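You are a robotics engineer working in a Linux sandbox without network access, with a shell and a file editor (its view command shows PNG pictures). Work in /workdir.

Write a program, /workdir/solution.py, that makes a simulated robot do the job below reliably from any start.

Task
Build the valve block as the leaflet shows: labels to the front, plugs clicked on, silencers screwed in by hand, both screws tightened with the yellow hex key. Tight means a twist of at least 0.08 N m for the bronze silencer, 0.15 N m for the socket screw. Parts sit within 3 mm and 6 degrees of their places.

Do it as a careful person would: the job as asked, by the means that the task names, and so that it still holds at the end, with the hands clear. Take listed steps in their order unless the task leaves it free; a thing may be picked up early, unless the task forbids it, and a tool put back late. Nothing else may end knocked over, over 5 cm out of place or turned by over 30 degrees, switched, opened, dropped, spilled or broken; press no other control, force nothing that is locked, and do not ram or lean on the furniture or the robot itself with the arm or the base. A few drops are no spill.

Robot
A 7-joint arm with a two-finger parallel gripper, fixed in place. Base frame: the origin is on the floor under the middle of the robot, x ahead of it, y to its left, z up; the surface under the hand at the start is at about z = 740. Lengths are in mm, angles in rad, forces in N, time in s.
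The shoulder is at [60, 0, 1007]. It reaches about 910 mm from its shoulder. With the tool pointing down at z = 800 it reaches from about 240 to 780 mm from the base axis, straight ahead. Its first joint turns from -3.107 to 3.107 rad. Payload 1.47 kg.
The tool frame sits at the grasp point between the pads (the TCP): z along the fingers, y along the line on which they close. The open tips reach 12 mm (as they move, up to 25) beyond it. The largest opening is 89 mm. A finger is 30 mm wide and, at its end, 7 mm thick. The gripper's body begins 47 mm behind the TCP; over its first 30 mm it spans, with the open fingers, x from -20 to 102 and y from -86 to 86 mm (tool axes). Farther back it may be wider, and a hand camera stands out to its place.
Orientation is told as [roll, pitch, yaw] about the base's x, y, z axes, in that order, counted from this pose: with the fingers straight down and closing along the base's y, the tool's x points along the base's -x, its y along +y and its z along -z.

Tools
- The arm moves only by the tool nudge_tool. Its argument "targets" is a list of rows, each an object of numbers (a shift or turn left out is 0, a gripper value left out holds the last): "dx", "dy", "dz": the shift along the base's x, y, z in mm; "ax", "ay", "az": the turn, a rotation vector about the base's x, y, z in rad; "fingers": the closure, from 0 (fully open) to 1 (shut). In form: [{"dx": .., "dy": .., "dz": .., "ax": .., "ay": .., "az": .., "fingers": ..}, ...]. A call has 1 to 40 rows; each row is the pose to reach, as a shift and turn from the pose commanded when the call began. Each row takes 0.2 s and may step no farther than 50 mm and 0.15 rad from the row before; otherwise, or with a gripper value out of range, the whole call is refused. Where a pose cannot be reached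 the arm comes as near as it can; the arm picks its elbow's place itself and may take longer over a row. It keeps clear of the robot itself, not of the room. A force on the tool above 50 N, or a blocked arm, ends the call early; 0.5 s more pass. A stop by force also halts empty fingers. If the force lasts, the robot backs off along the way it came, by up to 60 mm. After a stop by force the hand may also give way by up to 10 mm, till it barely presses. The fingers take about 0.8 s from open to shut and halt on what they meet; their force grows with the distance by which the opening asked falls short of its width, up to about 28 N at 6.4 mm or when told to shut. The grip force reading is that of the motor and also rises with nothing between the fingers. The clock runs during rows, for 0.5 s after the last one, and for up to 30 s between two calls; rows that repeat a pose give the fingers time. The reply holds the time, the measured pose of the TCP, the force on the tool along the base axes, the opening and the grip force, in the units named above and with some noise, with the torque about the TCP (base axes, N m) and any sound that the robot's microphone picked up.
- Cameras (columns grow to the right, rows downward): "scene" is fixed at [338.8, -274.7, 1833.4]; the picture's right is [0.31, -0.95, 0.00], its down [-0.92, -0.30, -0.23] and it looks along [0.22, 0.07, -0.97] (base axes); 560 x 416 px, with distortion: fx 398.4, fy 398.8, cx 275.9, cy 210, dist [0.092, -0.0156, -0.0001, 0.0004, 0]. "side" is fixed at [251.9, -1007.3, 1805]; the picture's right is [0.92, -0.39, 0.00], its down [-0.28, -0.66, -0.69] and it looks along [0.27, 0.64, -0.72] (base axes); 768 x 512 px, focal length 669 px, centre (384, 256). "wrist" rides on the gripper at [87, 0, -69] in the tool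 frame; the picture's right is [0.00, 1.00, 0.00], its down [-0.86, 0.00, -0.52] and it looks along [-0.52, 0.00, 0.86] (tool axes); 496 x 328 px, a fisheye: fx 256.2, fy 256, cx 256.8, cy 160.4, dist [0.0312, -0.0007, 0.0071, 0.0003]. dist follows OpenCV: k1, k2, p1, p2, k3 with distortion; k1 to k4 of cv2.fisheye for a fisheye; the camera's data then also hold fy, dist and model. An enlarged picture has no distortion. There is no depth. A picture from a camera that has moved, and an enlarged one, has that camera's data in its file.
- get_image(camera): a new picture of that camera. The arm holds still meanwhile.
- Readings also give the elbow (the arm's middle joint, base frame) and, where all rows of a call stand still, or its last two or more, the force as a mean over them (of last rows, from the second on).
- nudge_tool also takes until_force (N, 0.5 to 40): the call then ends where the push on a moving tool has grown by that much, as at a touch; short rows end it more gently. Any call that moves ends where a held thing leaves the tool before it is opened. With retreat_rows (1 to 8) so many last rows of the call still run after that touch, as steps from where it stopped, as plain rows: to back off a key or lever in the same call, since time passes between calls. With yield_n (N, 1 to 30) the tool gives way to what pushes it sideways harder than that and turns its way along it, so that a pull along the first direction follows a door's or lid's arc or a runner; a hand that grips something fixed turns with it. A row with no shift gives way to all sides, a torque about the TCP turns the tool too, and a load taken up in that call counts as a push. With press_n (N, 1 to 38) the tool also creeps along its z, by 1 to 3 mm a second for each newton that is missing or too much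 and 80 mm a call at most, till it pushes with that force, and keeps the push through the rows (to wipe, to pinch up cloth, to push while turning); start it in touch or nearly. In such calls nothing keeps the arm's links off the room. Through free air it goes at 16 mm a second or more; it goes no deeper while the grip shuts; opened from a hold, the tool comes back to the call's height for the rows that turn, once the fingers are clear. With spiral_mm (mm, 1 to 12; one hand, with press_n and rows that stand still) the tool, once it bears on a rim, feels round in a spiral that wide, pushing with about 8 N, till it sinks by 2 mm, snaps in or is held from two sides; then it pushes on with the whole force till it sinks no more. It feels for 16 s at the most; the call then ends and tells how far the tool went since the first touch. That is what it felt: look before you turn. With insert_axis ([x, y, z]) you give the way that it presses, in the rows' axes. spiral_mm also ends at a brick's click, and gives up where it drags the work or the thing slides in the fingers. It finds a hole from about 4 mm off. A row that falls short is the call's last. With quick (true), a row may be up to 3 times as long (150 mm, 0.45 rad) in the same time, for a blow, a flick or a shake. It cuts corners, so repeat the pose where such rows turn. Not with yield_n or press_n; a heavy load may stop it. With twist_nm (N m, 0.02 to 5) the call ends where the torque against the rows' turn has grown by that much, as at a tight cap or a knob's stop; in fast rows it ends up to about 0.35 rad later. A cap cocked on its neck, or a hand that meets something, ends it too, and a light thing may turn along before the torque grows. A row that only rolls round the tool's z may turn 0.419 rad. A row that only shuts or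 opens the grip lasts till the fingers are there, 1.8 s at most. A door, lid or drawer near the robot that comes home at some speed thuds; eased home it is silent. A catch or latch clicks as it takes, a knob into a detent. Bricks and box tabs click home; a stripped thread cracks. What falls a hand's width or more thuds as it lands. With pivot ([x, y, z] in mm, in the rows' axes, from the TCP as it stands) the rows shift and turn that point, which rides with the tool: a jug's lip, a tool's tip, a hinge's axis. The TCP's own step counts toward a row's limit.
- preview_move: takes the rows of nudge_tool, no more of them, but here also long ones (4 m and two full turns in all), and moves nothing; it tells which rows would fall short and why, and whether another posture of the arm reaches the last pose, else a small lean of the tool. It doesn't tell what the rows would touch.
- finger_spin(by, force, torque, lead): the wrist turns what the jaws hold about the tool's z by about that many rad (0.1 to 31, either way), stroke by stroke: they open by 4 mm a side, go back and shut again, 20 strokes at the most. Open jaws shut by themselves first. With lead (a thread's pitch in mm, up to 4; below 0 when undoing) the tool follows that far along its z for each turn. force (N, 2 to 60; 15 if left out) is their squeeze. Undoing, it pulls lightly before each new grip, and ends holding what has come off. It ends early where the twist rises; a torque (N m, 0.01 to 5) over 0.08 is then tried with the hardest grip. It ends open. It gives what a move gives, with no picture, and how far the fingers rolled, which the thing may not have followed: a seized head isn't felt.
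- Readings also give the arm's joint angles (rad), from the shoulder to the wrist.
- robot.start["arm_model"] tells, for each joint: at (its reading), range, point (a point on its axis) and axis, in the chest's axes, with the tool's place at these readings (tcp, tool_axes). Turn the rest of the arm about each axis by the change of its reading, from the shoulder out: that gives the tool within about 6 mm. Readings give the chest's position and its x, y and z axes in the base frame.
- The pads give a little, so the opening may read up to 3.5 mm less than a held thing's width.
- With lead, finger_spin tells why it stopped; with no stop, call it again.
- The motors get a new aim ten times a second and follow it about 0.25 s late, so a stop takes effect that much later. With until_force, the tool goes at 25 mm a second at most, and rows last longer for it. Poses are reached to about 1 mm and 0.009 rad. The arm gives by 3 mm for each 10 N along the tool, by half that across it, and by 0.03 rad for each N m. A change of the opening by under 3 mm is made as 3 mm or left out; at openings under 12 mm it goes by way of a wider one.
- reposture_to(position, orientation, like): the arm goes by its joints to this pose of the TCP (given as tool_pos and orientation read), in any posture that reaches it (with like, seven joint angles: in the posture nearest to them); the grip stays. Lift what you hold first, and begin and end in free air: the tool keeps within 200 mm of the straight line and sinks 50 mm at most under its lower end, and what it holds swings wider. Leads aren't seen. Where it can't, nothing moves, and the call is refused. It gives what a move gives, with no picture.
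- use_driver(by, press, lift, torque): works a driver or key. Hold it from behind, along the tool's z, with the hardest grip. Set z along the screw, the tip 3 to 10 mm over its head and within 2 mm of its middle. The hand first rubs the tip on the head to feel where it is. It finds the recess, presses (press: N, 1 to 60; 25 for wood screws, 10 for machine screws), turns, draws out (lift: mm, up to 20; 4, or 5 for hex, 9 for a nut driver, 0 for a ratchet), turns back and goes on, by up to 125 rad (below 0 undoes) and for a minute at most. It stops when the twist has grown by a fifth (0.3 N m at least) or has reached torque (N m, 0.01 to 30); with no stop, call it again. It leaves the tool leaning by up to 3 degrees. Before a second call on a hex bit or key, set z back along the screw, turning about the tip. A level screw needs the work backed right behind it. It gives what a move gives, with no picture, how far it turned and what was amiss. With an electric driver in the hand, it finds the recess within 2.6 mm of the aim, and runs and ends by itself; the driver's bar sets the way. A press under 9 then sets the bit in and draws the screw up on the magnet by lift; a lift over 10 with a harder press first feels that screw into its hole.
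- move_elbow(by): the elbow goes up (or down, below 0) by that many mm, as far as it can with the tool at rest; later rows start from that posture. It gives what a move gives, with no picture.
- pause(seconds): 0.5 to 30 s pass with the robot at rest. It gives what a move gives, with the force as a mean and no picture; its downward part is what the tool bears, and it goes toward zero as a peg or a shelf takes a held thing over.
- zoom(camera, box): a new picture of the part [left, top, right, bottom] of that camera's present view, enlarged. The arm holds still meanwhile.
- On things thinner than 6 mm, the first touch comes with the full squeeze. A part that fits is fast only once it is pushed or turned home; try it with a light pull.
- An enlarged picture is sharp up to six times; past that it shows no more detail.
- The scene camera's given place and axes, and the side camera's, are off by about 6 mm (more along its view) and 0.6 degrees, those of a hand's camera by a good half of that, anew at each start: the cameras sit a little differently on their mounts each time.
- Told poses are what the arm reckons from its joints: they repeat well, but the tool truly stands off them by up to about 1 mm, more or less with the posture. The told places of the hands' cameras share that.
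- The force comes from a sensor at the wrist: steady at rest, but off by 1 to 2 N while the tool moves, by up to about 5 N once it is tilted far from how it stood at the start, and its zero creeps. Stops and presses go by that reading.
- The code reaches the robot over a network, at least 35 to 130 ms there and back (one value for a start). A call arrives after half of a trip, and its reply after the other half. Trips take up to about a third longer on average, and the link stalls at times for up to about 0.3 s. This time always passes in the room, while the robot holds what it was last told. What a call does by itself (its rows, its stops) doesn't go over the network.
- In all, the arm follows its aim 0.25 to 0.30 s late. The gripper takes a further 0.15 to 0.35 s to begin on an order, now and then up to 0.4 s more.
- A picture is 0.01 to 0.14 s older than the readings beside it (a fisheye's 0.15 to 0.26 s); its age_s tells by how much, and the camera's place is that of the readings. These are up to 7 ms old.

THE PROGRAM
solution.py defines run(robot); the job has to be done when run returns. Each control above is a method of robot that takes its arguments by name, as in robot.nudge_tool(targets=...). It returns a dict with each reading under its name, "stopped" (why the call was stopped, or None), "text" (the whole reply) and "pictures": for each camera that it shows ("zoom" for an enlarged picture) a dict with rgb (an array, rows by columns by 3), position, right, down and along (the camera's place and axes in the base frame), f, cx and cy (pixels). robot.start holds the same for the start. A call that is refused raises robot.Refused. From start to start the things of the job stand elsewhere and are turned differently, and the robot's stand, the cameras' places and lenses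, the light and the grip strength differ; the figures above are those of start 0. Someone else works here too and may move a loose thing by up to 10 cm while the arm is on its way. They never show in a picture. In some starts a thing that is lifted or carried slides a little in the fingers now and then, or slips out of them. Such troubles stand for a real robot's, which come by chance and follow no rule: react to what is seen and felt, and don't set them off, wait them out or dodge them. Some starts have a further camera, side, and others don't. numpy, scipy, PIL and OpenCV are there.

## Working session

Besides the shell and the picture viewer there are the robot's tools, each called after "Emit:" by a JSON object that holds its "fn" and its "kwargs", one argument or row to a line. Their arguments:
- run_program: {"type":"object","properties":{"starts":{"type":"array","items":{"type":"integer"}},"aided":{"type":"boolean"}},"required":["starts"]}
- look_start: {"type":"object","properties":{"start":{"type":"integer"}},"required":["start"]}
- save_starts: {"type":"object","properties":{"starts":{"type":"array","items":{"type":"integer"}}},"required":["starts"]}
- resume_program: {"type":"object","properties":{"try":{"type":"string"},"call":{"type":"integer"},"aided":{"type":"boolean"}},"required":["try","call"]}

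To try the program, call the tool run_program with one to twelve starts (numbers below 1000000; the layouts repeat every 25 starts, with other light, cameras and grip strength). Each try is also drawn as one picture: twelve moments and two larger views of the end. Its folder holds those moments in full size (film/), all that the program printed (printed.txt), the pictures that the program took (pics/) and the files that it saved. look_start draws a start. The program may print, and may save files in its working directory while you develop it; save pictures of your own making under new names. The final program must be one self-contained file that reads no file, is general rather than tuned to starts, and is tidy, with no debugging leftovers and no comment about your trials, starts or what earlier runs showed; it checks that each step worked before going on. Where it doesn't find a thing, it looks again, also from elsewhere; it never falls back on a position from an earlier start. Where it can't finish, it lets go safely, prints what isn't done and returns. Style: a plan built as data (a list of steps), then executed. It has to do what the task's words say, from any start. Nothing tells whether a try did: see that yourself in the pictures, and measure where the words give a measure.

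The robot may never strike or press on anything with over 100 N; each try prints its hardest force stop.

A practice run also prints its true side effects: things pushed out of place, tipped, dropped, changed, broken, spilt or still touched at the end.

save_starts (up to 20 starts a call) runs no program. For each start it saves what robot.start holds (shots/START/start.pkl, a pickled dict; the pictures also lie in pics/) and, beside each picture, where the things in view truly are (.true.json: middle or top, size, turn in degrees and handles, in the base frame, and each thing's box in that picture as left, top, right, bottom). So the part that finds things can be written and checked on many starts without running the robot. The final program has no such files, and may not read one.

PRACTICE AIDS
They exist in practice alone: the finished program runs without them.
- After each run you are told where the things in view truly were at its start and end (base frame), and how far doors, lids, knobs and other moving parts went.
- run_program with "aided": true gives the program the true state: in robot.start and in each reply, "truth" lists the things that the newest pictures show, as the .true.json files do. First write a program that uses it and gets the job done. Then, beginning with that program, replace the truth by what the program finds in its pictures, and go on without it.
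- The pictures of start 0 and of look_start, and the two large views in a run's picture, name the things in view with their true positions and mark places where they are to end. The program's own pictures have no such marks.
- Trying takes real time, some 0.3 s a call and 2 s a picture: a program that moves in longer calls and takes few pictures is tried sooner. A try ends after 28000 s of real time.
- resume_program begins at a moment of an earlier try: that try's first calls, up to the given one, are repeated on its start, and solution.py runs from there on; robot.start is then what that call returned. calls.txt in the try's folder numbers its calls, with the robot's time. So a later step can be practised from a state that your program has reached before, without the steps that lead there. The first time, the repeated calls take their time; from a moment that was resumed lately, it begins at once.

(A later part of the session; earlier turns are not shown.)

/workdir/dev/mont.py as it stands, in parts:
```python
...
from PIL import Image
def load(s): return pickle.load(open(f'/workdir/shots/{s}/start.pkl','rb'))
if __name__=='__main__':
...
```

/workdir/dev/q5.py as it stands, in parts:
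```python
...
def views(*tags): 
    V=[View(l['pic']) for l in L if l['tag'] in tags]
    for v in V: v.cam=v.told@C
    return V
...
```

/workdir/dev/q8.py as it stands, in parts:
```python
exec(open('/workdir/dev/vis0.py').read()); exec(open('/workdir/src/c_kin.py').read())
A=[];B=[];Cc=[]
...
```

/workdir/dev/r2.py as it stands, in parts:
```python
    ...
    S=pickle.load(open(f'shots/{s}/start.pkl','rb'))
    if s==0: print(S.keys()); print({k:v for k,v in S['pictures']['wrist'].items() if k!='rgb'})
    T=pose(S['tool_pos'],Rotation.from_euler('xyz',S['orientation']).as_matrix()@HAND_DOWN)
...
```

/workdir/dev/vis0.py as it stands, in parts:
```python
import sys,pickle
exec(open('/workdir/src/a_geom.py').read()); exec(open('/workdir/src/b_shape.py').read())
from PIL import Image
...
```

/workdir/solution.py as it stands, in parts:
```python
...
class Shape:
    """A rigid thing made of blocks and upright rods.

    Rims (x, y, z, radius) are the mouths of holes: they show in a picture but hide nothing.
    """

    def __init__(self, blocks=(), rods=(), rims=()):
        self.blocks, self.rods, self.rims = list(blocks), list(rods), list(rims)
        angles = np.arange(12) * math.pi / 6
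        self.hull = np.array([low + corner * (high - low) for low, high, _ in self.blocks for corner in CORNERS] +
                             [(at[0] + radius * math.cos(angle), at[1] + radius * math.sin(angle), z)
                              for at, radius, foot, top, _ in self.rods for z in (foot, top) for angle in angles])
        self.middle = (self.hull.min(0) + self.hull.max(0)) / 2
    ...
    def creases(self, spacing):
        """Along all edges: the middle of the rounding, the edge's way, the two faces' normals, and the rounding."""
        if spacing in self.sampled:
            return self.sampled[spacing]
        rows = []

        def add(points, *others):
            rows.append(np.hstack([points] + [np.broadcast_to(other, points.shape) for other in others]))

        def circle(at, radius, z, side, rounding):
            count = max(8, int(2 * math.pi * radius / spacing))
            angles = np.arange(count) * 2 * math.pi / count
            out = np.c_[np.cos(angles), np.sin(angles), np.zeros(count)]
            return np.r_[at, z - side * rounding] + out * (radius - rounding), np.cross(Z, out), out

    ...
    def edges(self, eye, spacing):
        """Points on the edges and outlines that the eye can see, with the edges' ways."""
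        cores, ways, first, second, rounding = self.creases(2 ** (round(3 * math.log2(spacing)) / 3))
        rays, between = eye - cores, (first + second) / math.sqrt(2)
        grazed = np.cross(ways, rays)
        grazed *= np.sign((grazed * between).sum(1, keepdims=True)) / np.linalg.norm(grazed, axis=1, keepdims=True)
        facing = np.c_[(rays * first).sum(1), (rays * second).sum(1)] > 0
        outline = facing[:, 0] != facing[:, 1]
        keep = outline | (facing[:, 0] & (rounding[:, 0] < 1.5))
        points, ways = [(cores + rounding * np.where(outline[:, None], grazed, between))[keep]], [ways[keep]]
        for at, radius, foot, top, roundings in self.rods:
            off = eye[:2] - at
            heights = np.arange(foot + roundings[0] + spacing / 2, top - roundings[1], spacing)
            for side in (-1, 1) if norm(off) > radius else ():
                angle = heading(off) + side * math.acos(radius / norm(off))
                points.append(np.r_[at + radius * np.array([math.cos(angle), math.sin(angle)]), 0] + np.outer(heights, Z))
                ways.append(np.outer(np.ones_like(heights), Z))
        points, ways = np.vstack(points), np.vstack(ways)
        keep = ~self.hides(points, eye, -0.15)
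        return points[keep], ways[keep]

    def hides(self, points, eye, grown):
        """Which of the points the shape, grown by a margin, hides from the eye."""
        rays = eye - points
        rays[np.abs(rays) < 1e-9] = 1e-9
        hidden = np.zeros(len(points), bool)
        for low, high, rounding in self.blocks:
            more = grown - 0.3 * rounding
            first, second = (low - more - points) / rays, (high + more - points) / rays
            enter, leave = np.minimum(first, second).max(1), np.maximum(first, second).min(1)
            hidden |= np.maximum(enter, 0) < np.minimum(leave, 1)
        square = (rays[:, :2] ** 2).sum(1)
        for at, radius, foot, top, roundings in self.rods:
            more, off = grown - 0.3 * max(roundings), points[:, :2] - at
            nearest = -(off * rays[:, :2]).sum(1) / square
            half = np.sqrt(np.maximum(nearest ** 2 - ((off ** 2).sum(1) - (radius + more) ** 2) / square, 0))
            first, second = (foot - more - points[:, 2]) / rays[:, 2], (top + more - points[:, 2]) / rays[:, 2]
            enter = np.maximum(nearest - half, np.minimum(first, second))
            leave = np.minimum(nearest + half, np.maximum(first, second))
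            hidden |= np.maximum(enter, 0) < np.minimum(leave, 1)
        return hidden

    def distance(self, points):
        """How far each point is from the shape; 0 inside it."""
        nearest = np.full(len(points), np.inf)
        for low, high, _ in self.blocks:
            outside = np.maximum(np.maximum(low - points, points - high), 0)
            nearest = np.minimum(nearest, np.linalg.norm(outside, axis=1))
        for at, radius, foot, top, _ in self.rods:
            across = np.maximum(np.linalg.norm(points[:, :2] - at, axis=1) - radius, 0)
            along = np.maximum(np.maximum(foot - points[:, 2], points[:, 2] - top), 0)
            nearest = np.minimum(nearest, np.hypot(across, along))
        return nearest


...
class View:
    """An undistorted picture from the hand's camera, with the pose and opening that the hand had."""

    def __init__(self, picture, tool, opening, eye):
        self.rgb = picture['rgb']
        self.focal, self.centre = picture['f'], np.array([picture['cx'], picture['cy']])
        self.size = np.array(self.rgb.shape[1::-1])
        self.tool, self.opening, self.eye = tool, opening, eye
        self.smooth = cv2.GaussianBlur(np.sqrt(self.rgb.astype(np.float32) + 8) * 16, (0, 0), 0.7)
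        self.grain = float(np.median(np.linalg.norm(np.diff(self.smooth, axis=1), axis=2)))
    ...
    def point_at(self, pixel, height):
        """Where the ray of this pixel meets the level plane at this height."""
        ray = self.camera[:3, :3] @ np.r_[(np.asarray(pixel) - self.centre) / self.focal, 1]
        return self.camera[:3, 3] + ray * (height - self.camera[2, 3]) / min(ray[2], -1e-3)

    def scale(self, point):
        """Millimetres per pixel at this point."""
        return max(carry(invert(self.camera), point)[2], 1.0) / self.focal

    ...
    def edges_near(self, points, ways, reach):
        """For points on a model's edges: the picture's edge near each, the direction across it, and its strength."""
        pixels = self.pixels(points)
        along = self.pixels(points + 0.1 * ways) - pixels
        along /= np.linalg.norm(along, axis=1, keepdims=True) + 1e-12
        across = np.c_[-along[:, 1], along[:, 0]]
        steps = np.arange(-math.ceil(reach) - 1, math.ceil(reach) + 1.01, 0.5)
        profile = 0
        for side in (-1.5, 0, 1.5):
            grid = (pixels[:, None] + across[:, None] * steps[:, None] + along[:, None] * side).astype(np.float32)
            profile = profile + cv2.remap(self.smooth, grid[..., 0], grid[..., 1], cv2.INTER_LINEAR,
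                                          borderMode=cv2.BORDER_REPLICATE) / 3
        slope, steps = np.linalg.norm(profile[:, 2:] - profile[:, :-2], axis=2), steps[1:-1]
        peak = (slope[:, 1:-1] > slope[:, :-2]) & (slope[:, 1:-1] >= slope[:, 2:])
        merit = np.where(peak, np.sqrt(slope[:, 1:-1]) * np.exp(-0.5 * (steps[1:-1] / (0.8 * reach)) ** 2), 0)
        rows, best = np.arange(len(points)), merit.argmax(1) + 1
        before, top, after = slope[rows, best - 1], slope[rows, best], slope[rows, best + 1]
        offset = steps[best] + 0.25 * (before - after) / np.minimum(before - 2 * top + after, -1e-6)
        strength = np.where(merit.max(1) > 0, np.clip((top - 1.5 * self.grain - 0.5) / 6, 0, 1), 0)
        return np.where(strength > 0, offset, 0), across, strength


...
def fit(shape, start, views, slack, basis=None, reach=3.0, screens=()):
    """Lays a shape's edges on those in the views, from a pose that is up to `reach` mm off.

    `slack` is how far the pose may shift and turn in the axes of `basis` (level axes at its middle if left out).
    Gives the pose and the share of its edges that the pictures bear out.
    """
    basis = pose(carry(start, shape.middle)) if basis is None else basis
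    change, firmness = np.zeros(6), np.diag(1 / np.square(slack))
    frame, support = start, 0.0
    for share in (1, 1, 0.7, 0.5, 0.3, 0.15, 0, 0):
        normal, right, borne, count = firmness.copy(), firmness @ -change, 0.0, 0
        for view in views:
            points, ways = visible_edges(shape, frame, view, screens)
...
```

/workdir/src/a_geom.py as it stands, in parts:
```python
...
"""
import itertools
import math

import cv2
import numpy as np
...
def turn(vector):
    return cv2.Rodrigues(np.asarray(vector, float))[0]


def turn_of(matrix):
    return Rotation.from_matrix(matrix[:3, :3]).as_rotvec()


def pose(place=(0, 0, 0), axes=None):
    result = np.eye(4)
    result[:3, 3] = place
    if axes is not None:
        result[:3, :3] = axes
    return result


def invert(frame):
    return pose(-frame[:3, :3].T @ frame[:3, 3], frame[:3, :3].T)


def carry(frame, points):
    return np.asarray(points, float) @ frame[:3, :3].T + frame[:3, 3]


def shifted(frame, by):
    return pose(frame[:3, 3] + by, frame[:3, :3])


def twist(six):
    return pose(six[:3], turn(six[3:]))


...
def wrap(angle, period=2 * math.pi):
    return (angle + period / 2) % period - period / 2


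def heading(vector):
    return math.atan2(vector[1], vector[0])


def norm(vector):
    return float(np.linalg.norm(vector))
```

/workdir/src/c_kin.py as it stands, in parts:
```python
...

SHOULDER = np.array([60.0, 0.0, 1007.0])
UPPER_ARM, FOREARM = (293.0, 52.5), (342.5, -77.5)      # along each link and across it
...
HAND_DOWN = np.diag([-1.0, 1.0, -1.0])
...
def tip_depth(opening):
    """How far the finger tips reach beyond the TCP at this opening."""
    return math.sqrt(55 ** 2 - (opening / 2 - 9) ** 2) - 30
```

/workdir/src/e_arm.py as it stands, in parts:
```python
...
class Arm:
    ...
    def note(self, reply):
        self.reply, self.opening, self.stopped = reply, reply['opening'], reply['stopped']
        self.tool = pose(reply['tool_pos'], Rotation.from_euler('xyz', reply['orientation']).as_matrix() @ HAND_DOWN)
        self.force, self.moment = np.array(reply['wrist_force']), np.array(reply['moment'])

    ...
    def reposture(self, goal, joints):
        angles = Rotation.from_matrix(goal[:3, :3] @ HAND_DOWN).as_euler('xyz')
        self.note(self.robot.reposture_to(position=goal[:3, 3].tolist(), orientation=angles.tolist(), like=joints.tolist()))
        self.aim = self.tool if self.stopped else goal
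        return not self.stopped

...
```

View /workdir/view/a.png

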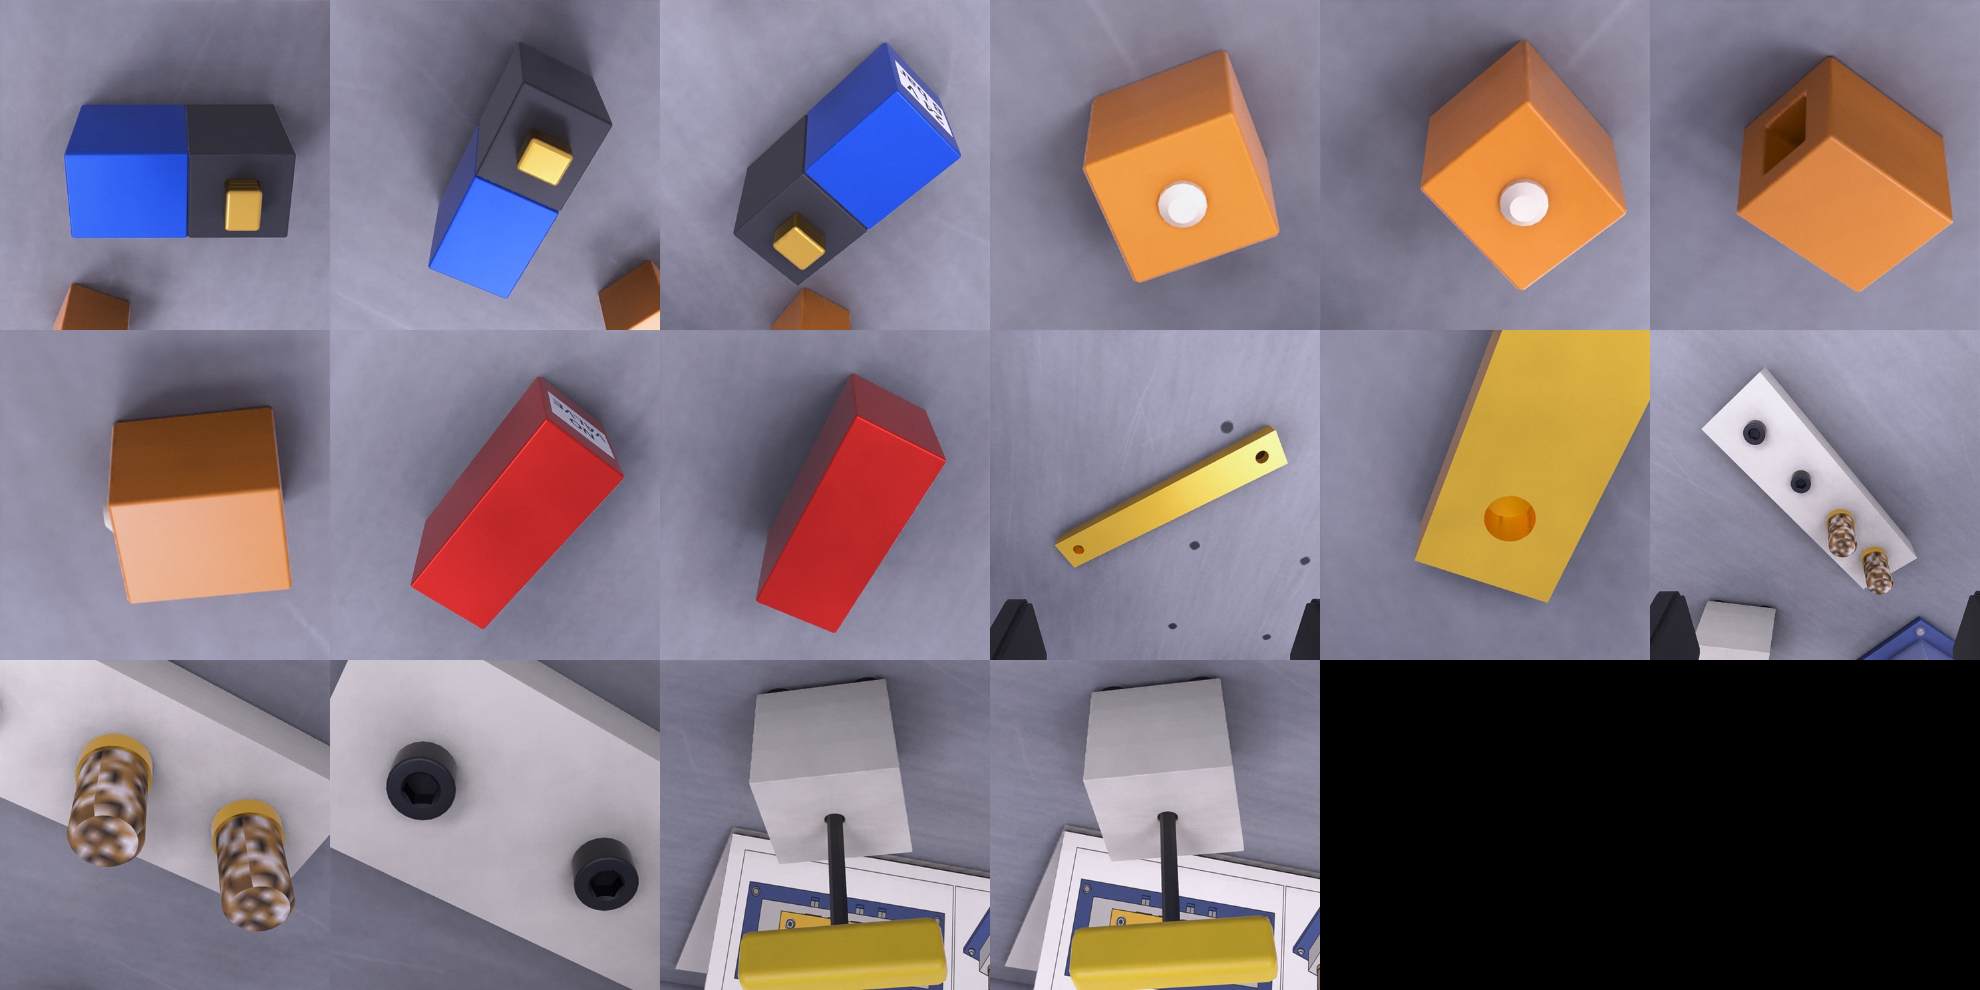

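```bash
cd /workdir
python - <<'E'
s=open('src/a_geom.py').read()
s=s.replace("import itertools\nimport math\n","import itertools\nimport math\nfrom collections import namedtuple\n")
open('src/a_geom.py','w').write(s)
E
cat > src/b_shape.py <<'E'
# ---------------------------------------------------------------- shapes

CORNERS = np.array(list(itertools.product((0, 1), repeat=3)))
PAINTS = ('grey', 'white', 'black', 'blue', 'navy', 'red', 'orange', 'yellow', 'brass', 'bronze')
Block = namedtuple('Block', 'low high rounding paint')
Rod = namedtuple('Rod', 'at radius foot top rounding paint')


def block(x, y, foot, top, at=(0, 0), rounding=0.0, paint='grey'):
    half = np.array([x, y]) / 2
    return Block(np.r_[at - half, foot], np.r_[at + half, top], rounding, paint)


def rod(radius, foot, top, at=(0, 0), rounding=(0.0, 0.0), paint='grey'):
    return Rod(np.array(at, float), radius, foot, top, rounding, paint)


def spread(length, spacing):
    """Evenly spaced shares of a length, each in the middle of its stretch."""
    count = max(1, round(length / spacing))
    return (np.arange(count) + 0.5) / count


def ring(radius, spacing):
    """Level unit vectors to evenly spaced points of a circle."""
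    angles = 2 * math.pi * spread(max(2 * math.pi * radius, 8 * spacing), spacing)
    return np.c_[np.cos(angles), np.sin(angles), np.zeros_like(angles)]


def corners_of(piece):
    if isinstance(piece, Block):
        return piece.low + CORNERS * (piece.high - piece.low)
    return np.vstack([np.r_[piece.at, z] + piece.radius * ring(2, 1.05) for z in (piece.foot, piece.top)])


class Shape:
    """A rigid thing made of blocks and upright rods.

    Rims (x, y, z, radius) are the mouths of holes: they show in a picture but hide nothing.
    """

    def __init__(self, *pieces, rims=()):
        self.pieces, self.rims = pieces, rims
        self.blocks = [piece for piece in pieces if isinstance(piece, Block)]
        self.rods = [piece for piece in pieces if isinstance(piece, Rod)]
        self.hull = np.vstack([corners_of(piece) for piece in pieces])
        self.middle = (self.hull.min(0) + self.hull.max(0)) / 2
        self.radius = np.linalg.norm(self.hull - self.middle, axis=1).max()

    @functools.lru_cache(maxsize=256)
    def skin(self, spacing):
        """Points all over the faces, with the normals, as long as the area that each stands for, and the paints."""
        faces = []
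        for low, high, _, paint in self.blocks:
            for axis, side in itertools.product(range(3), (0, 1)):
                shares = [[side] if other == axis else spread(high[other] - low[other], spacing) for other in range(3)]
                points = low + np.array(list(itertools.product(*shares))) * (high - low)
                area = np.prod(np.delete(high - low, axis)) / len(points)
                faces.append((points, np.eye(3)[axis] * (2 * side - 1) * area, paint))
        for at, radius, foot, top, _, paint in self.rods:
            out, heights = ring(radius, spacing), foot + (top - foot) * spread(top - foot, spacing)
            area = 2 * math.pi * radius * (top - foot) / len(out) / len(heights)
            faces += [(np.r_[at, z] + radius * out, out * area, paint) for z in heights]
            disc = np.vstack([reach * ring(reach, spacing) for reach in radius * spread(radius, spacing)])
            faces += [(np.r_[at, z] + disc, Z * side * math.pi * radius ** 2 / len(disc), paint)
                      for z, side in ((foot, -1), (top, 1))]
        return (np.vstack([points for points, _, _ in faces]),
                np.vstack([np.broadcast_to(normals, points.shape) for points, normals, _ in faces]),
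                np.concatenate([np.full(len(points), PAINTS.index(paint)) for points, _, paint in faces]))

    @functools.lru_cache(maxsize=256)
    def creases(self, spacing):
        """Along all edges: the middle of the rounding, the edge's way, the two faces' normals, and the rounding."""
        rows = []

        def add(points, *others):
            rows.append(np.hstack([points] + [np.broadcast_to(other, points.shape) for other in others]))

        for low, high, rounding, _ in self.blocks:
            size = high - low - 2 * rounding
            for corner, axis in itertools.product(CORNERS, range(3)):
                if not corner[axis] and size[axis] > spacing:
                    way, first, second = np.roll(np.eye(3), -axis, 0)
                    add(low + rounding + corner * size + np.outer(spread(size[axis], spacing), way * size), way,
                        first * (2 * corner - 1), second * (2 * corner - 1), rounding)
        for at, radius, foot, top, roundings, _ in self.rods:
            out = ring(radius, spacing)
            for z, side, rounding in zip((foot, top), (-1, 1), roundings):
                add(np.r_[at, z - side * rounding] + out * (radius - rounding), np.cross(Z, out), out, side * Z, rounding)
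        for x, y, z, radius in self.rims:
            out, facing = ring(radius, spacing), Z * np.sign(z - self.middle[2])
            add((x, y, z) + out * radius, np.cross(Z, out), facing, facing, 0)
        return np.split(np.vstack(rows), 5, axis=1)

    @functools.cached_property
    def cloud(self):
        """Points on the faces, edges and corners, for keeping clear of the shape."""
        spacing = max(3.0, self.radius / 30)
        return np.vstack([self.hull, self.skin(spacing)[0], self.creases(spacing)[0]])

    def edges(self, eye, spacing):
        """Points on the edges and outlines that the eye can see, with the edges' ways."""
        cores, ways, first, second, rounding = self.creases(spacing)
        rays, between = eye - cores, (first + second) / math.sqrt(2)
        grazed = np.cross(ways, rays)
        grazed *= np.sign((grazed * between).sum(1, keepdims=True)) / np.linalg.norm(grazed, axis=1, keepdims=True)
        facing = np.c_[(rays * first).sum(1), (rays * second).sum(1)] > 0
        outline = facing[:, 0] != facing[:, 1]
        keep = outline | (facing[:, 0] & (rounding[:, 0] < 1.5))
        points, ways = [(cores + rounding * np.where(outline[:, None], grazed, between))[keep]], [ways[keep]]
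        for at, radius, foot, top, roundings, _ in self.rods:
            off = eye[:2] - at
            heights = np.arange(foot + roundings[0] + spacing / 2, top - roundings[1], spacing)
            for side in (-1, 1) if norm(off) > radius else ():
                angle = heading(off) + side * math.acos(radius / norm(off))
                points.append(np.r_[at, 0] + radius * level(angle) + np.outer(heights, Z))
                ways.append(np.outer(np.ones_like(heights), Z))
        points, ways = np.vstack(points), np.vstack(ways)
        keep = ~self.hides(points, eye, -0.15)
        return points[keep], ways[keep]

    def hides(self, points, eye, grown):
        """Which of the points the shape, grown by a margin, hides from the eye."""
        rays = eye - points
        rays[np.abs(rays) < 1e-9] = 1e-9
        hidden = np.zeros(len(points), bool)
        for low, high, rounding, _ in self.blocks:
            more = grown - 0.3 * rounding
            if min(high - low) > -2 * more:
                first, second = (low - more - points) / rays, (high + more - points) / rays
                enter, leave = np.minimum(first, second).max(1), np.maximum(first, second).min(1)
                hidden |= np.maximum(enter, 0) < np.minimum(leave, 1)
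        square = (rays[:, :2] ** 2).sum(1)
        for at, radius, foot, top, roundings, _ in self.rods:
            more, off = grown - 0.3 * max(roundings), points[:, :2] - at
            nearest = -(off * rays[:, :2]).sum(1) / square
            half = np.sqrt(np.maximum(nearest ** 2 - ((off ** 2).sum(1) - (radius + more) ** 2) / square, 0))
            first, second = (foot - more - points[:, 2]) / rays[:, 2], (top + more - points[:, 2]) / rays[:, 2]
            enter = np.maximum(nearest - half, np.minimum(first, second))
            leave = np.minimum(nearest + half, np.maximum(first, second))
            hidden |= np.maximum(enter, 0) < np.minimum(leave, 1)
        return hidden

    def distance(self, points):
        """How far each point is from the shape; 0 inside it."""
        nearest = np.full(len(points), np.inf)
        for low, high, _, _ in self.blocks:
            outside = np.maximum(np.maximum(low - points, points - high), 0)
            nearest = np.minimum(nearest, np.linalg.norm(outside, axis=1))
        for at, radius, foot, top, _, _ in self.rods:
            across = np.maximum(np.linalg.norm(points[:, :2] - at, axis=1) - radius, 0)
            along = np.maximum(np.maximum(foot - points[:, 2], points[:, 2] - top), 0)
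            nearest = np.minimum(nearest, np.hypot(across, along))
        return nearest


E
python - <<'E'
s=open('/workdir/src/a_geom.py').read()
s=s.replace("import itertools\n","import functools\nimport itertools\n")
s=s.replace('''def norm(vector):''','''def level(angle):
    return np.array([math.cos(angle), math.sin(angle), 0.0])


def norm(vector):''')
open('/workdir/src/a_geom.py','w').write(s)
E
grep -n "HUES\|finger_screen" -r src | head
```

```text
src/d_view.py:4:HUES = {'blue': (222, 28, 0.28), 'red': (0, 14, 0.38), 'orange': (26, 13, 0.33), 'yellow': (51, 13, 0.33),
src/d_view.py:50:            for paint, (middle, half, least) in HUES.items():
src/d_view.py:96:    for screen, place, grown in [*screens, (finger_screen(view.opening), view.tool, 0.5)]:
src/d_view.py:140:def finger_screen(opening):
```

```bash
cd /workdir; cat > src/d_view.py <<'E'
# ---------------------------------------------------------------- pictures

# Each paint's hue and the half width round it (degrees), and its least and most saturation, with the bench as grey.
HUES = {'blue': (222, 22, 0.45, 2), 'navy': (226, 26, 0.2, 0.72), 'red': (0, 13, 0.38, 2), 'orange': (25, 13, 0.33, 2),
        'yellow': (49, 13, 0.33, 2), 'brass': (42, 16, 0.33, 2), 'bronze': (33, 20, 0.24, 2)}
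EDGE_BIAS = 0.12
Placed = namedtuple('Placed', 'shape pose')
Proof = namedtuple('Proof', 'area shown paint edges merit')


def ramp(values, middle, width):
    return np.clip((values - middle) / width + 0.5, 0, 1)


def coarse(spacing):
    """The nearest of a few standard spacings, so that sampled shapes can be reused."""
    return 2 ** (round(3 * math.log2(spacing)) / 3)


@functools.lru_cache(maxsize=None)
def fingers(opening):
    """The fingers and their links at an opening in whole millimetres, in the tool frame."""
    tip = tip_depth(opening)
    return Shape(*(block(width, outer - inner, tip - back, tip - front, (0, side * (opening + inner + outer) / 2))
                   for width, inner, outer, front, back in ((30, 0.6, 7, 0, 18), (30, 0.6, 14, 17, 45),
                                                            (34, 2, 26, 36, 60), (34, 2, 55, 48, 90))
                   for side in (-1, 1)))


class Eye:
    """The hand's camera: its pose in the tool frame, its lens and its colour cast."""

    def __init__(self, picture, tool):
        self.lens = picture
        self.mount = invert(tool) @ pose(picture['position'], np.c_[picture['right'], picture['down'], picture['along']])
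        self.mount[:3, :3] = turn(turn_of(self.mount))
        self.cast = np.ones(3, np.float32)

    def box(self, seen, radius):
        """The part of the fisheye picture that holds a ball, whose middle is given in the camera's frame."""
        lens, off = self.lens, math.atan2(norm(seen[:2]), seen[2])
        middle = np.array([lens['cx'], lens['cy']]) + lens['f'] * off * level(heading(seen))[:2]
        size = np.array(lens['rgb'].shape[1::-1])
        half = np.clip(lens['f'] * math.atan2(radius, norm(seen)), 35, size.min() / 2)
        middle = np.clip(middle, half, size - half)
        return [int(round(side)) for side in (*(middle - half), *(middle + half))]


class View:
    """An undistorted picture from the hand's camera, with the pose and opening that the hand had."""

    def __init__(self, picture, tool, opening, eye):
        self.rgb = picture['rgb']
        self.focal, self.centre = picture['f'], np.array([picture['cx'], picture['cy']])
        self.size = np.array(self.rgb.shape[1::-1])
        self.tool, self.eye, self.fingers = tool, eye, Placed(fingers(round(opening)), tool)
        self.smooth = cv2.GaussianBlur(np.sqrt(self.rgb.astype(np.float32) + 8) * 16, (0, 0), 0.7)
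        self.grain = float(np.median(np.linalg.norm(np.diff(self.smooth, axis=1), axis=2)))

    @property
    def camera(self):
        return self.tool @ self.eye.mount

    def pixels(self, points):
        seen = carry(invert(self.camera), points)
        return seen[..., :2] / np.maximum(seen[..., 2:], 1.0) * self.focal + self.centre

    def holds(self, pixels, border=4):
        return ((pixels > border) & (pixels < self.size - 1 - border)).all(-1)

    def point_at(self, pixel, height):
        """Where the ray of this pixel meets the level plane at this height."""
        ray = self.camera[:3, :3] @ np.r_[(np.asarray(pixel) - self.centre) / self.focal, 1]
        return self.camera[:3, 3] + ray * (height - self.camera[2, 3]) / min(ray[2], -1e-3)

    def scale(self, point):
        """Millimetres per pixel at this point."""
        return max(carry(invert(self.camera), point)[2], 30.0) / self.focal

    def covered(self, placed, grown):
        """The mask of the pixels that these placed shapes cover, grown by some pixels."""
        mask = np.zeros(self.size[::-1], np.uint8)
        for thing in placed:
            for piece in thing.shape.pieces:
                corners = np.clip(self.pixels(carry(thing.pose, corners_of(piece))), -20000, 20000)
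                cv2.fillConvexPoly(mask, cv2.convexHull(np.round(corners).astype(np.int32)), 1)
        return cv2.dilate(mask, np.ones((2 * grown + 1,) * 2, np.uint8)) > 0

    def hidden(self, points, screens):
        """Which of the points lie behind or within these placed shapes."""
        hidden, eye = np.zeros(len(points), bool), self.camera[:3, 3]
        middle = points.mean(0) if len(points) else eye
        ray, width = eye - middle, np.linalg.norm(points - middle, axis=1).max(initial=0)
        for screen in screens:
            off = carry(screen.pose, screen.shape.middle) - middle
            if norm(off - ray * np.clip(off @ ray / (ray @ ray + 1e-9), 0, 1)) < screen.shape.radius + width:
                inward = invert(screen.pose)
                hidden |= screen.shape.hides(carry(inward, points), carry(inward, eye), 0.3)
        return hidden

    @functools.cached_property
    def paints(self):
        """For each paint and pixel: 1 where it is that paint, -1 where it is not, 0 where the picture cannot tell."""
        def hsv(blur):
            colours = cv2.GaussianBlur(self.rgb.astype(np.float32), (0, 0), blur) / self.eye.cast
            return cv2.split(cv2.cvtColor(colours / 255, cv2.COLOR_RGB2HSV))

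        def hued(name, hue, saturation, value):
            middle, half, least, most = HUES[name]
            return (ramp(-np.abs(wrap(hue - middle, 360)), -half, 6) * ramp(saturation, least, 0.12)
                    * ramp(-saturation, -most, 0.08) * ramp(value * saturation, 0.05, 0.03))

        hue, saturation, value = sharp = hsv(0.8)
        maps = {name: hued(name, *sharp) for name in HUES}
        maps['bronze'] = hued('bronze', *hsv(1.5 / self.scale(self.point_at(self.size / 2, BENCH + 40))))
        blind = self.covered([self.fingers], 3)
        bright = value / np.median(value[~blind & (saturation <= max(0.2, np.median(saturation)))])
        maps['black'] = ramp(-bright, -0.62, 0.15) * ramp(-saturation * bright, -0.22, 0.08)
        maps['grey'] = ramp(-saturation, -0.25, 0.1) * (1 - maps['black'])
        maps['white'] = maps['grey'] * ramp(saturation * np.cos(np.radians(hue - 45)), 0.06, 0.03)
        stack = np.array([2 * maps[name] - 1 for name in PAINTS], np.float32) * ~blind
        stack[:, [0, -1], :] = stack[:, :, [0, -1]] = 0
        return stack

    def painted(self, points, paints):
        columns, rows = np.moveaxis(np.clip(np.round(self.pixels(points)), 0, self.size - 1).astype(int), -1, 0)
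        return self.paints[paints, rows, columns]

    def faces(self, shape, frame, screens):
        """Points, in its own frame, on the faces of a shape that nothing hides; their paints and areas as seen."""
        eye = carry(invert(frame), self.camera[:3, 3])
        points, normals, paints = shape.skin(coarse(max(shape.radius / 14, 2 * self.scale(carry(frame, shape.middle)))))
        areas = ((eye - points) * normals).sum(1) / np.linalg.norm(eye - points, axis=1)
        keep = areas > 0
        lifted = points[keep] + 0.02 * normals[keep] / np.linalg.norm(normals[keep], axis=1, keepdims=True)
        keep[keep] = ~shape.hides(lifted, eye, 0) & ~self.hidden(carry(frame, lifted), screens)
        return points[keep], paints[keep], areas[keep]

    def edges(self, shape, frame, screens):
        """Points on the edges of a shape that should show, the edges' directions, and the points' spacing."""
        spacing = coarse(max(3 * self.scale(carry(frame, shape.middle)), shape.radius / 120))
        points, ways = shape.edges(carry(invert(frame), self.camera[:3, 3]), spacing)
        points, ways = carry(frame, points), ways @ frame[:3, :3].T
        keep = self.holds(self.pixels(points))
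        keep[keep] = ~self.hidden(points[keep], [*screens, self.fingers])
        return points[keep], ways[keep], spacing

    def edges_near(self, points, ways, reach):
        """For points on a model's edges: the picture's edge near each, the direction across it, and its strength."""
        pixels = self.pixels(points)
        along = self.pixels(points + 0.1 * ways) - pixels
        along /= np.linalg.norm(along, axis=1, keepdims=True) + 1e-12
        across = np.c_[-along[:, 1], along[:, 0]]
        steps = np.arange(-math.ceil(reach) - 1, math.ceil(reach) + 1.01, 0.5)
        profile = 0
        for side in (-1.5, 0, 1.5):
            grid = (pixels[:, None] + across[:, None] * steps[:, None] + along[:, None] * side).astype(np.float32)
            profile = profile + cv2.remap(self.smooth, grid[..., 0], grid[..., 1], cv2.INTER_LINEAR,
                                          borderMode=cv2.BORDER_REPLICATE) / 3
        slope, steps = np.linalg.norm(profile[:, 2:] - profile[:, :-2], axis=2), steps[1:-1]
        peak = (slope[:, 1:-1] > slope[:, :-2]) & (slope[:, 1:-1] >= slope[:, 2:])
        merit = np.where(peak, np.sqrt(slope[:, 1:-1]) * np.exp(-0.5 * (steps[1:-1] / (0.8 * reach)) ** 2), 0)
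        rows, best = np.arange(len(points)), merit.argmax(1) + 1
        before, top, after = slope[rows, best - 1], slope[rows, best], slope[rows, best + 1]
        offset = steps[best] + 0.25 * (before - after) / np.minimum(before - 2 * top + after, -1e-6)
        strength = np.where(merit.max(1) > 0, np.clip((top - 1.5 * self.grain - 0.5) / 6, 0, 1), 0)
        return np.where(strength > 0, offset, 0), across, strength


def slide(shape, frame, views, screens):
    """Slides and turns a shape on its level till its paints lie best on those in the views. Gives pose and score."""
    faces = [(view, *view.faces(shape, frame, screens)) for view in views]
    step, finest = shape.radius / 3, min(view.scale(carry(frame, shape.middle)) for view in views)
    for _ in range(60):
        middle = carry(frame, shape.middle)
        tries = [frame] + [shifted(frame, way * step) for way in (X, -X, Y, -Y)]
        tries += [swung(frame, middle, Z * side * step / shape.radius) for side in (-1, 1)]
        scores = sum(view.painted(np.array([carry(trial, points) for trial in tries]), paints) @ areas
                     for view, points, paints, areas in faces)
        frame = tries[scores.argmax()]
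        if not scores.argmax():
            step /= 2
            if step < max(finest / 2, 0.2):
                break
    return frame, scores.max()


def fit(shape, start, views, slack, basis=None, reach=3.0, screens=()):
    """Lays a shape's edges on those in the views, from a pose that is up to `reach` mm off.

    `slack` is how far the pose may shift and turn in the axes of `basis` (level axes at its middle if left out).
    """
    basis = pose(carry(start, shape.middle)) if basis is None else basis
    change, firmness, frame = np.zeros(6), np.diag(1 / np.square(slack)), start
    for share in (1, 1, 0.7, 0.5, 0.3, 0.15, 0, 0):
        normal, right = firmness.copy(), firmness @ -change
        for view in views:
            points, ways, _ = view.edges(shape, frame, screens)
            if len(points) < 8:
                continue
            middle, scale = points.mean(0), view.scale(points.mean(0))
            pixels_reach = max(reach * share / scale, 0.6 / scale, 2.0)
            offset, across, strength = view.edges_near(points, ways, pixels_reach)
            seen = carry(invert(view.camera), points)
            slant = -(across * seen[:, :2]).sum(1, keepdims=True) / seen[:, 2:]
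            pull = np.c_[across, slant] * view.focal / seen[:, 2:] @ view.camera[:3, :3].T
            rows = np.c_[pull @ basis[:3, :3], np.cross(carry(invert(basis), points) - change[:3], pull @ basis[:3, :3])]
            weight = strength / (1 + (offset / (0.35 * pixels_reach)) ** 2) * min(1, 150 / len(points)) / 0.5 ** 2
            # Light and blur bias all edges of one picture alike: allow for a small false shift, zoom and turn.
            size = math.sqrt(((points - middle) ** 2).sum(1).mean())
            bias = max(EDGE_BIAS, 0.3 * scale) * np.c_[pull, np.cross(points - middle, pull) / size,
                                                       pull @ (middle - view.camera[:3, 3]) / size]
            rows, shared = np.c_[rows, offset], bias.T * weight
            sums = rows.T @ (rows * weight[:, None])
            sums -= (shared @ rows).T @ np.linalg.solve(shared @ bias + np.eye(7), shared @ rows)
            normal, right = normal + sums[:6, :6], right + sums[:6, 6]
        change += np.linalg.solve(normal, right)
        frame = basis @ twist(change) @ invert(basis) @ start
    return frame


def judge(shape, frame, views, screens=()):
    """How well the views bear out a shape at a pose.

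    Gives the area in view, the share of the shape that is within the pictures, the shares of its paint and of its
    edges that agree with them, and a merit by which rival poses can be ranked.
    """
    area = whole = painted = length = borne = 1e-6
    for view in views:
        points, paints, areas = view.faces(shape, frame, screens)
        marks = view.painted(carry(frame, points), paints)
        area, whole, painted = area + areas @ (marks != 0), whole + areas.sum(), painted + areas @ marks
        points, ways, spacing = view.edges(shape, frame, screens)
        if len(points):
            scale = view.scale(points.mean(0))
            offset, _, strength = view.edges_near(points, ways, max(0.6 / scale, 2.0))
            borne += spacing * np.minimum(2 * strength, 1) @ (np.abs(offset) < max(1.0, 0.35 / scale))
            length += spacing * len(points)
    return Proof(area, area / whole, 0.5 + 0.5 * painted / area, borne / (length + 1), painted / 10 + 2 * borne - length)


E
python - <<'E'
s=open('/workdir/src/a_geom.py').read()
s=s.replace('''def twist(six):''','''def swung(frame, about, vector):
    """The pose turned by a rotation vector about a point."""
    return pose(about, turn(vector)) @ shifted(frame, -np.asarray(about))


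def twist(six):''')
open('/workdir/src/a_geom.py','w').write(s)
s=open('/workdir/src/c_kin.py').read()
s=s.replace("SHOULDER = np","BENCH = 740.0\nSHOULDER = np")
open('/workdir/src/c_kin.py','w').write(s)
E
git init -q . 2>/dev/null; ls -a | head -20; mv src/e_arm.py src/g_arm.py
cat > src/e_kinds.py <<'E'
# ---------------------------------------------------------------- the things of the job

QUARTER, HALF = math.pi / 2, math.pi


class Kind:
    """A kind of thing. Its origin is the middle of the face that it is mounted by, and its z points up from there.

    `folds` is how often it looks the same in a turn about z (0 for a round thing), and `rests` are the turns that
    take it from upright to each way in which it can lie on a level surface.
    """

    def __init__(self, name, count, folds, shape, rests=(Z * 0,)):
        self.name, self.count, self.folds, self.shape = name, count, folds, shape
        self.rests = [turn(rest) for rest in rests]
        self.paint = shape.pieces[0].paint


def label(foot, top):
    return block(18, 0.1, foot, top, (0, -25.9))


STATIONS = (-48, -16, 16, 48)
PORTS, POSTS = ((-102, 18), (102, 18)), ((-78, -12), (78, -12))
SLOTS = (-63.75, -21.25, 21.25, 63.75)
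PIN_HOLES = ((0, -14, 0, 4.6), (0, 14, 0, 3.1))
ON_SIDES = (Z * 0, Y * QUARTER, Y * -QUARTER, X * QUARTER, X * -QUARTER)

LEAFLET = Kind('leaflet', 1, 1, Shape(block(420, 1, 0, 281, paint='white')), [X * -0.35])
MANIFOLD = Kind('manifold', 1, 1, Shape(
    block(280, 104, -30.1, -30, paint='navy'), block(240, 69.5, -30, 0),
    *(rod(radius, 0, 7, (x, y), paint='brass') for x in STATIONS for y, radius in ((-14, 4), (14, 2.5))),
    *(rod(8.8, 0, 37.6, post) for post in POSTS),
    *(rod(3.5, -30, -26, (x, y)) for x in (-130, 130) for y in (-42, 42)),
    rims=[(*port, 0, 5.75) for port in PORTS] + [(*post, 37.6, 4.25) for post in POSTS]))
TRAY = Kind('parts holder', 1, 2, Shape(block(170, 50, -24, 0, paint='white')))
STAND = Kind('key holder', 1, 4, Shape(block(63.8, 63.8, -48, 0, paint='white'), rims=[(0, 0, 0, 4.6)]))
BAR = Kind('clamp bar', 1, 2, Shape(
    block(184, 26, 0, 14, paint='yellow'), rims=[(x, 0, *mouth) for x in (-78, 78) for mouth in ((14, 4.5), (0, 10))]),
    [Z * 0, X * QUARTER, X * HALF])
KEY = Kind('hex key', 1, 2, Shape(block(76, 15.9, 88.4, 106, rounding=3.9, paint='yellow'), rod(3.3, 0, 88.4, paint='black')),
           [X * (QUARTER - 0.05)])
VALVE = Kind('valve', 3, 1, Shape(
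    block(21.66, 27.6, 0, 34, (0, -12), 0.5, 'blue'), block(21.66, 24, 0, 34, (0, 13.8), 0.5, 'black'),
    block(9.6, 7.6, 34, 40.5, (0, 14), paint='brass'), label(14, 30), rims=PIN_HOLES), [*ON_SIDES, X * (HALF - 0.17)])
BLANK = Kind('blanking block', 1, 1, Shape(block(21.66, 51.6, 0, 34, rounding=0.5, paint='red'), label(14, 30), rims=PIN_HOLES),
             [*ON_SIDES, X * HALF])
PLUG = Kind('plug', 3, 2, Shape(
    block(17.8, 19.9, 0, 24, rounding=1.6, paint='orange'), rod(3, 24, 26, rounding=(0, 0.8)),
    block(10.6, 8.6, -0.05, 0.05, paint='orange')), [Z * 0, Y * QUARTER, X * QUARTER, Y * (HALF - 0.3), X * (HALF - 0.27)])
SILENCER = Kind('silencer', 2, 0, Shape(
    rod(8.9, 6, 32, paint='bronze'), rod(9.9, 0, 6, paint='brass'), rod(5, -7, 0, paint='brass')),
    [Z * 0, X * (QUARTER + 0.04), X * HALF])
SCREW = Kind('screw', 2, 0, Shape(rod(6.45, 0, 8, rounding=(0.5, 0.5), paint='black'), rod(3.9, -17, 0, paint='black')),
             [X * (QUARTER - 0.15), X * HALF])
KINDS = (LEAFLET, MANIFOLD, TRAY, STAND, BAR, KEY, VALVE, BLANK, PLUG, SILENCER, SCREW)
FEET = {MANIFOLD: 6, TRAY: 2, STAND: 4}     # unseen, under the shape


E
cat > dev/lib.py <<'E'
import pickle,sys,glob,time
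exec(''.join(open(f).read() for f in sorted(glob.glob('/workdir/src/[a-f]_*.py'))))
np.set_printoptions(suppress=True,linewidth=160)
def eye_of(s):
    S=pickle.load(open(f'/workdir/shots/{s}/start.pkl','rb'))
    return Eye(S['pictures']['wrist'],pose(S['tool_pos'],Rotation.from_euler('xyz',S['orientation']).as_matrix()@HAND_DOWN))
EYE=eye_of(0); EYE.mount=twist(np.array([86.1404,-3.2006,-65.0843,-0.4224,-0.4336,1.5315])); EYE.cast=np.array([1.01,1,1.17],np.float32)
def load(n): return pickle.load(open(glob.glob('/workdir/runs/%03d_*/log.pkl'%n)[0],'rb'))
def loads(n,s): return pickle.load(open('/workdir/runs/%03d_start%d/log.pkl'%(n,s),'rb'))
def V_(l,eye=None): return View(l['pic'],pose(l['p'],l['R']),l['opening'],eye or EYE)
def overlay(v,items,k=1,gain=1,screens=()):
    im=cv2.resize(np.clip(v.rgb*float(gain),0,255).astype(np.uint8),None,fx=k,fy=k,interpolation=cv2.INTER_CUBIC)
    for (shape,frame),c in zip(items,itertools.cycle([(0,255,0),(255,0,255),(0,255,255)])):
        p=v.edges(shape,frame,screens)[0]
        for u in v.pixels(p): cv2.circle(im,tuple(int(t) for t in np.round((u+.5)*k-.5)),1 if k>1 else 0,c,-1)
    return im
PCOL=np.array([(120,120,120),(255,255,255),(0,0,0),(0,80,255),(0,0,130),(255,0,0),(255,130,0),(255,255,0),(160,160,0),(120,60,20)],np.uint8)
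def paintmap(v):
    P=v.paints*np.array([.5,1,1,1,.9,1,1,1,.8,.7])[:,None,None]; im=PCOL[P.argmax(0)]; im[P.max(0)<=0]=(0,255,0); im[np.abs(P).max(0)==0]=(0,70,0); return im
def out(ims,name='/workdir/view/a.png',cols=None,size=None):
    if size: ims=[cv2.resize(i,(size,size),interpolation=cv2.INTER_AREA) for i in ims]
    h=max(i.shape[0] for i in ims); w=max(i.shape[1] for i in ims); ims=[np.pad(i,((0,h-i.shape[0]),(0,w-i.shape[1]),(0,0))) for i in ims]
    cols=cols or len(ims); ims=list(ims)+[np.zeros_like(ims[0])]*(-len(ims)%cols)
    cv2.imwrite(name,np.vstack([np.hstack(ims[i:i+cols]) for i in range(0,len(ims),cols)])[...,::-1])
def survey(s):
    L=loads(19,s); e=eye_of(s); c=np.median(np.vstack([l['pic']['rgb'].reshape(-1,3) for l in L[:4]]),0); e.cast=(c/c[1]).astype(np.float32)
    return L,[V_(l,e) for l in L]
E
cat > dev/r5.py <<'E'
exec(open('/workdir/dev/lib.py').read())
ims=[]
for s,idx in ((2,(0,5,8)),(9,(1,4,8)),(5,(0,5,8))):
    L,V=survey(s); ims+=[paintmap(V[i]) for i in idx]
L=load(5); ims+=[paintmap(V_(L[i])) for i in (1,2,5,6,7,9,11,12,14)]
out(ims,cols=6,size=330)
E
python dev/r5.py
```

```text
.
..
dev
pics
runs
shots
solution.py
src
start0
view
```

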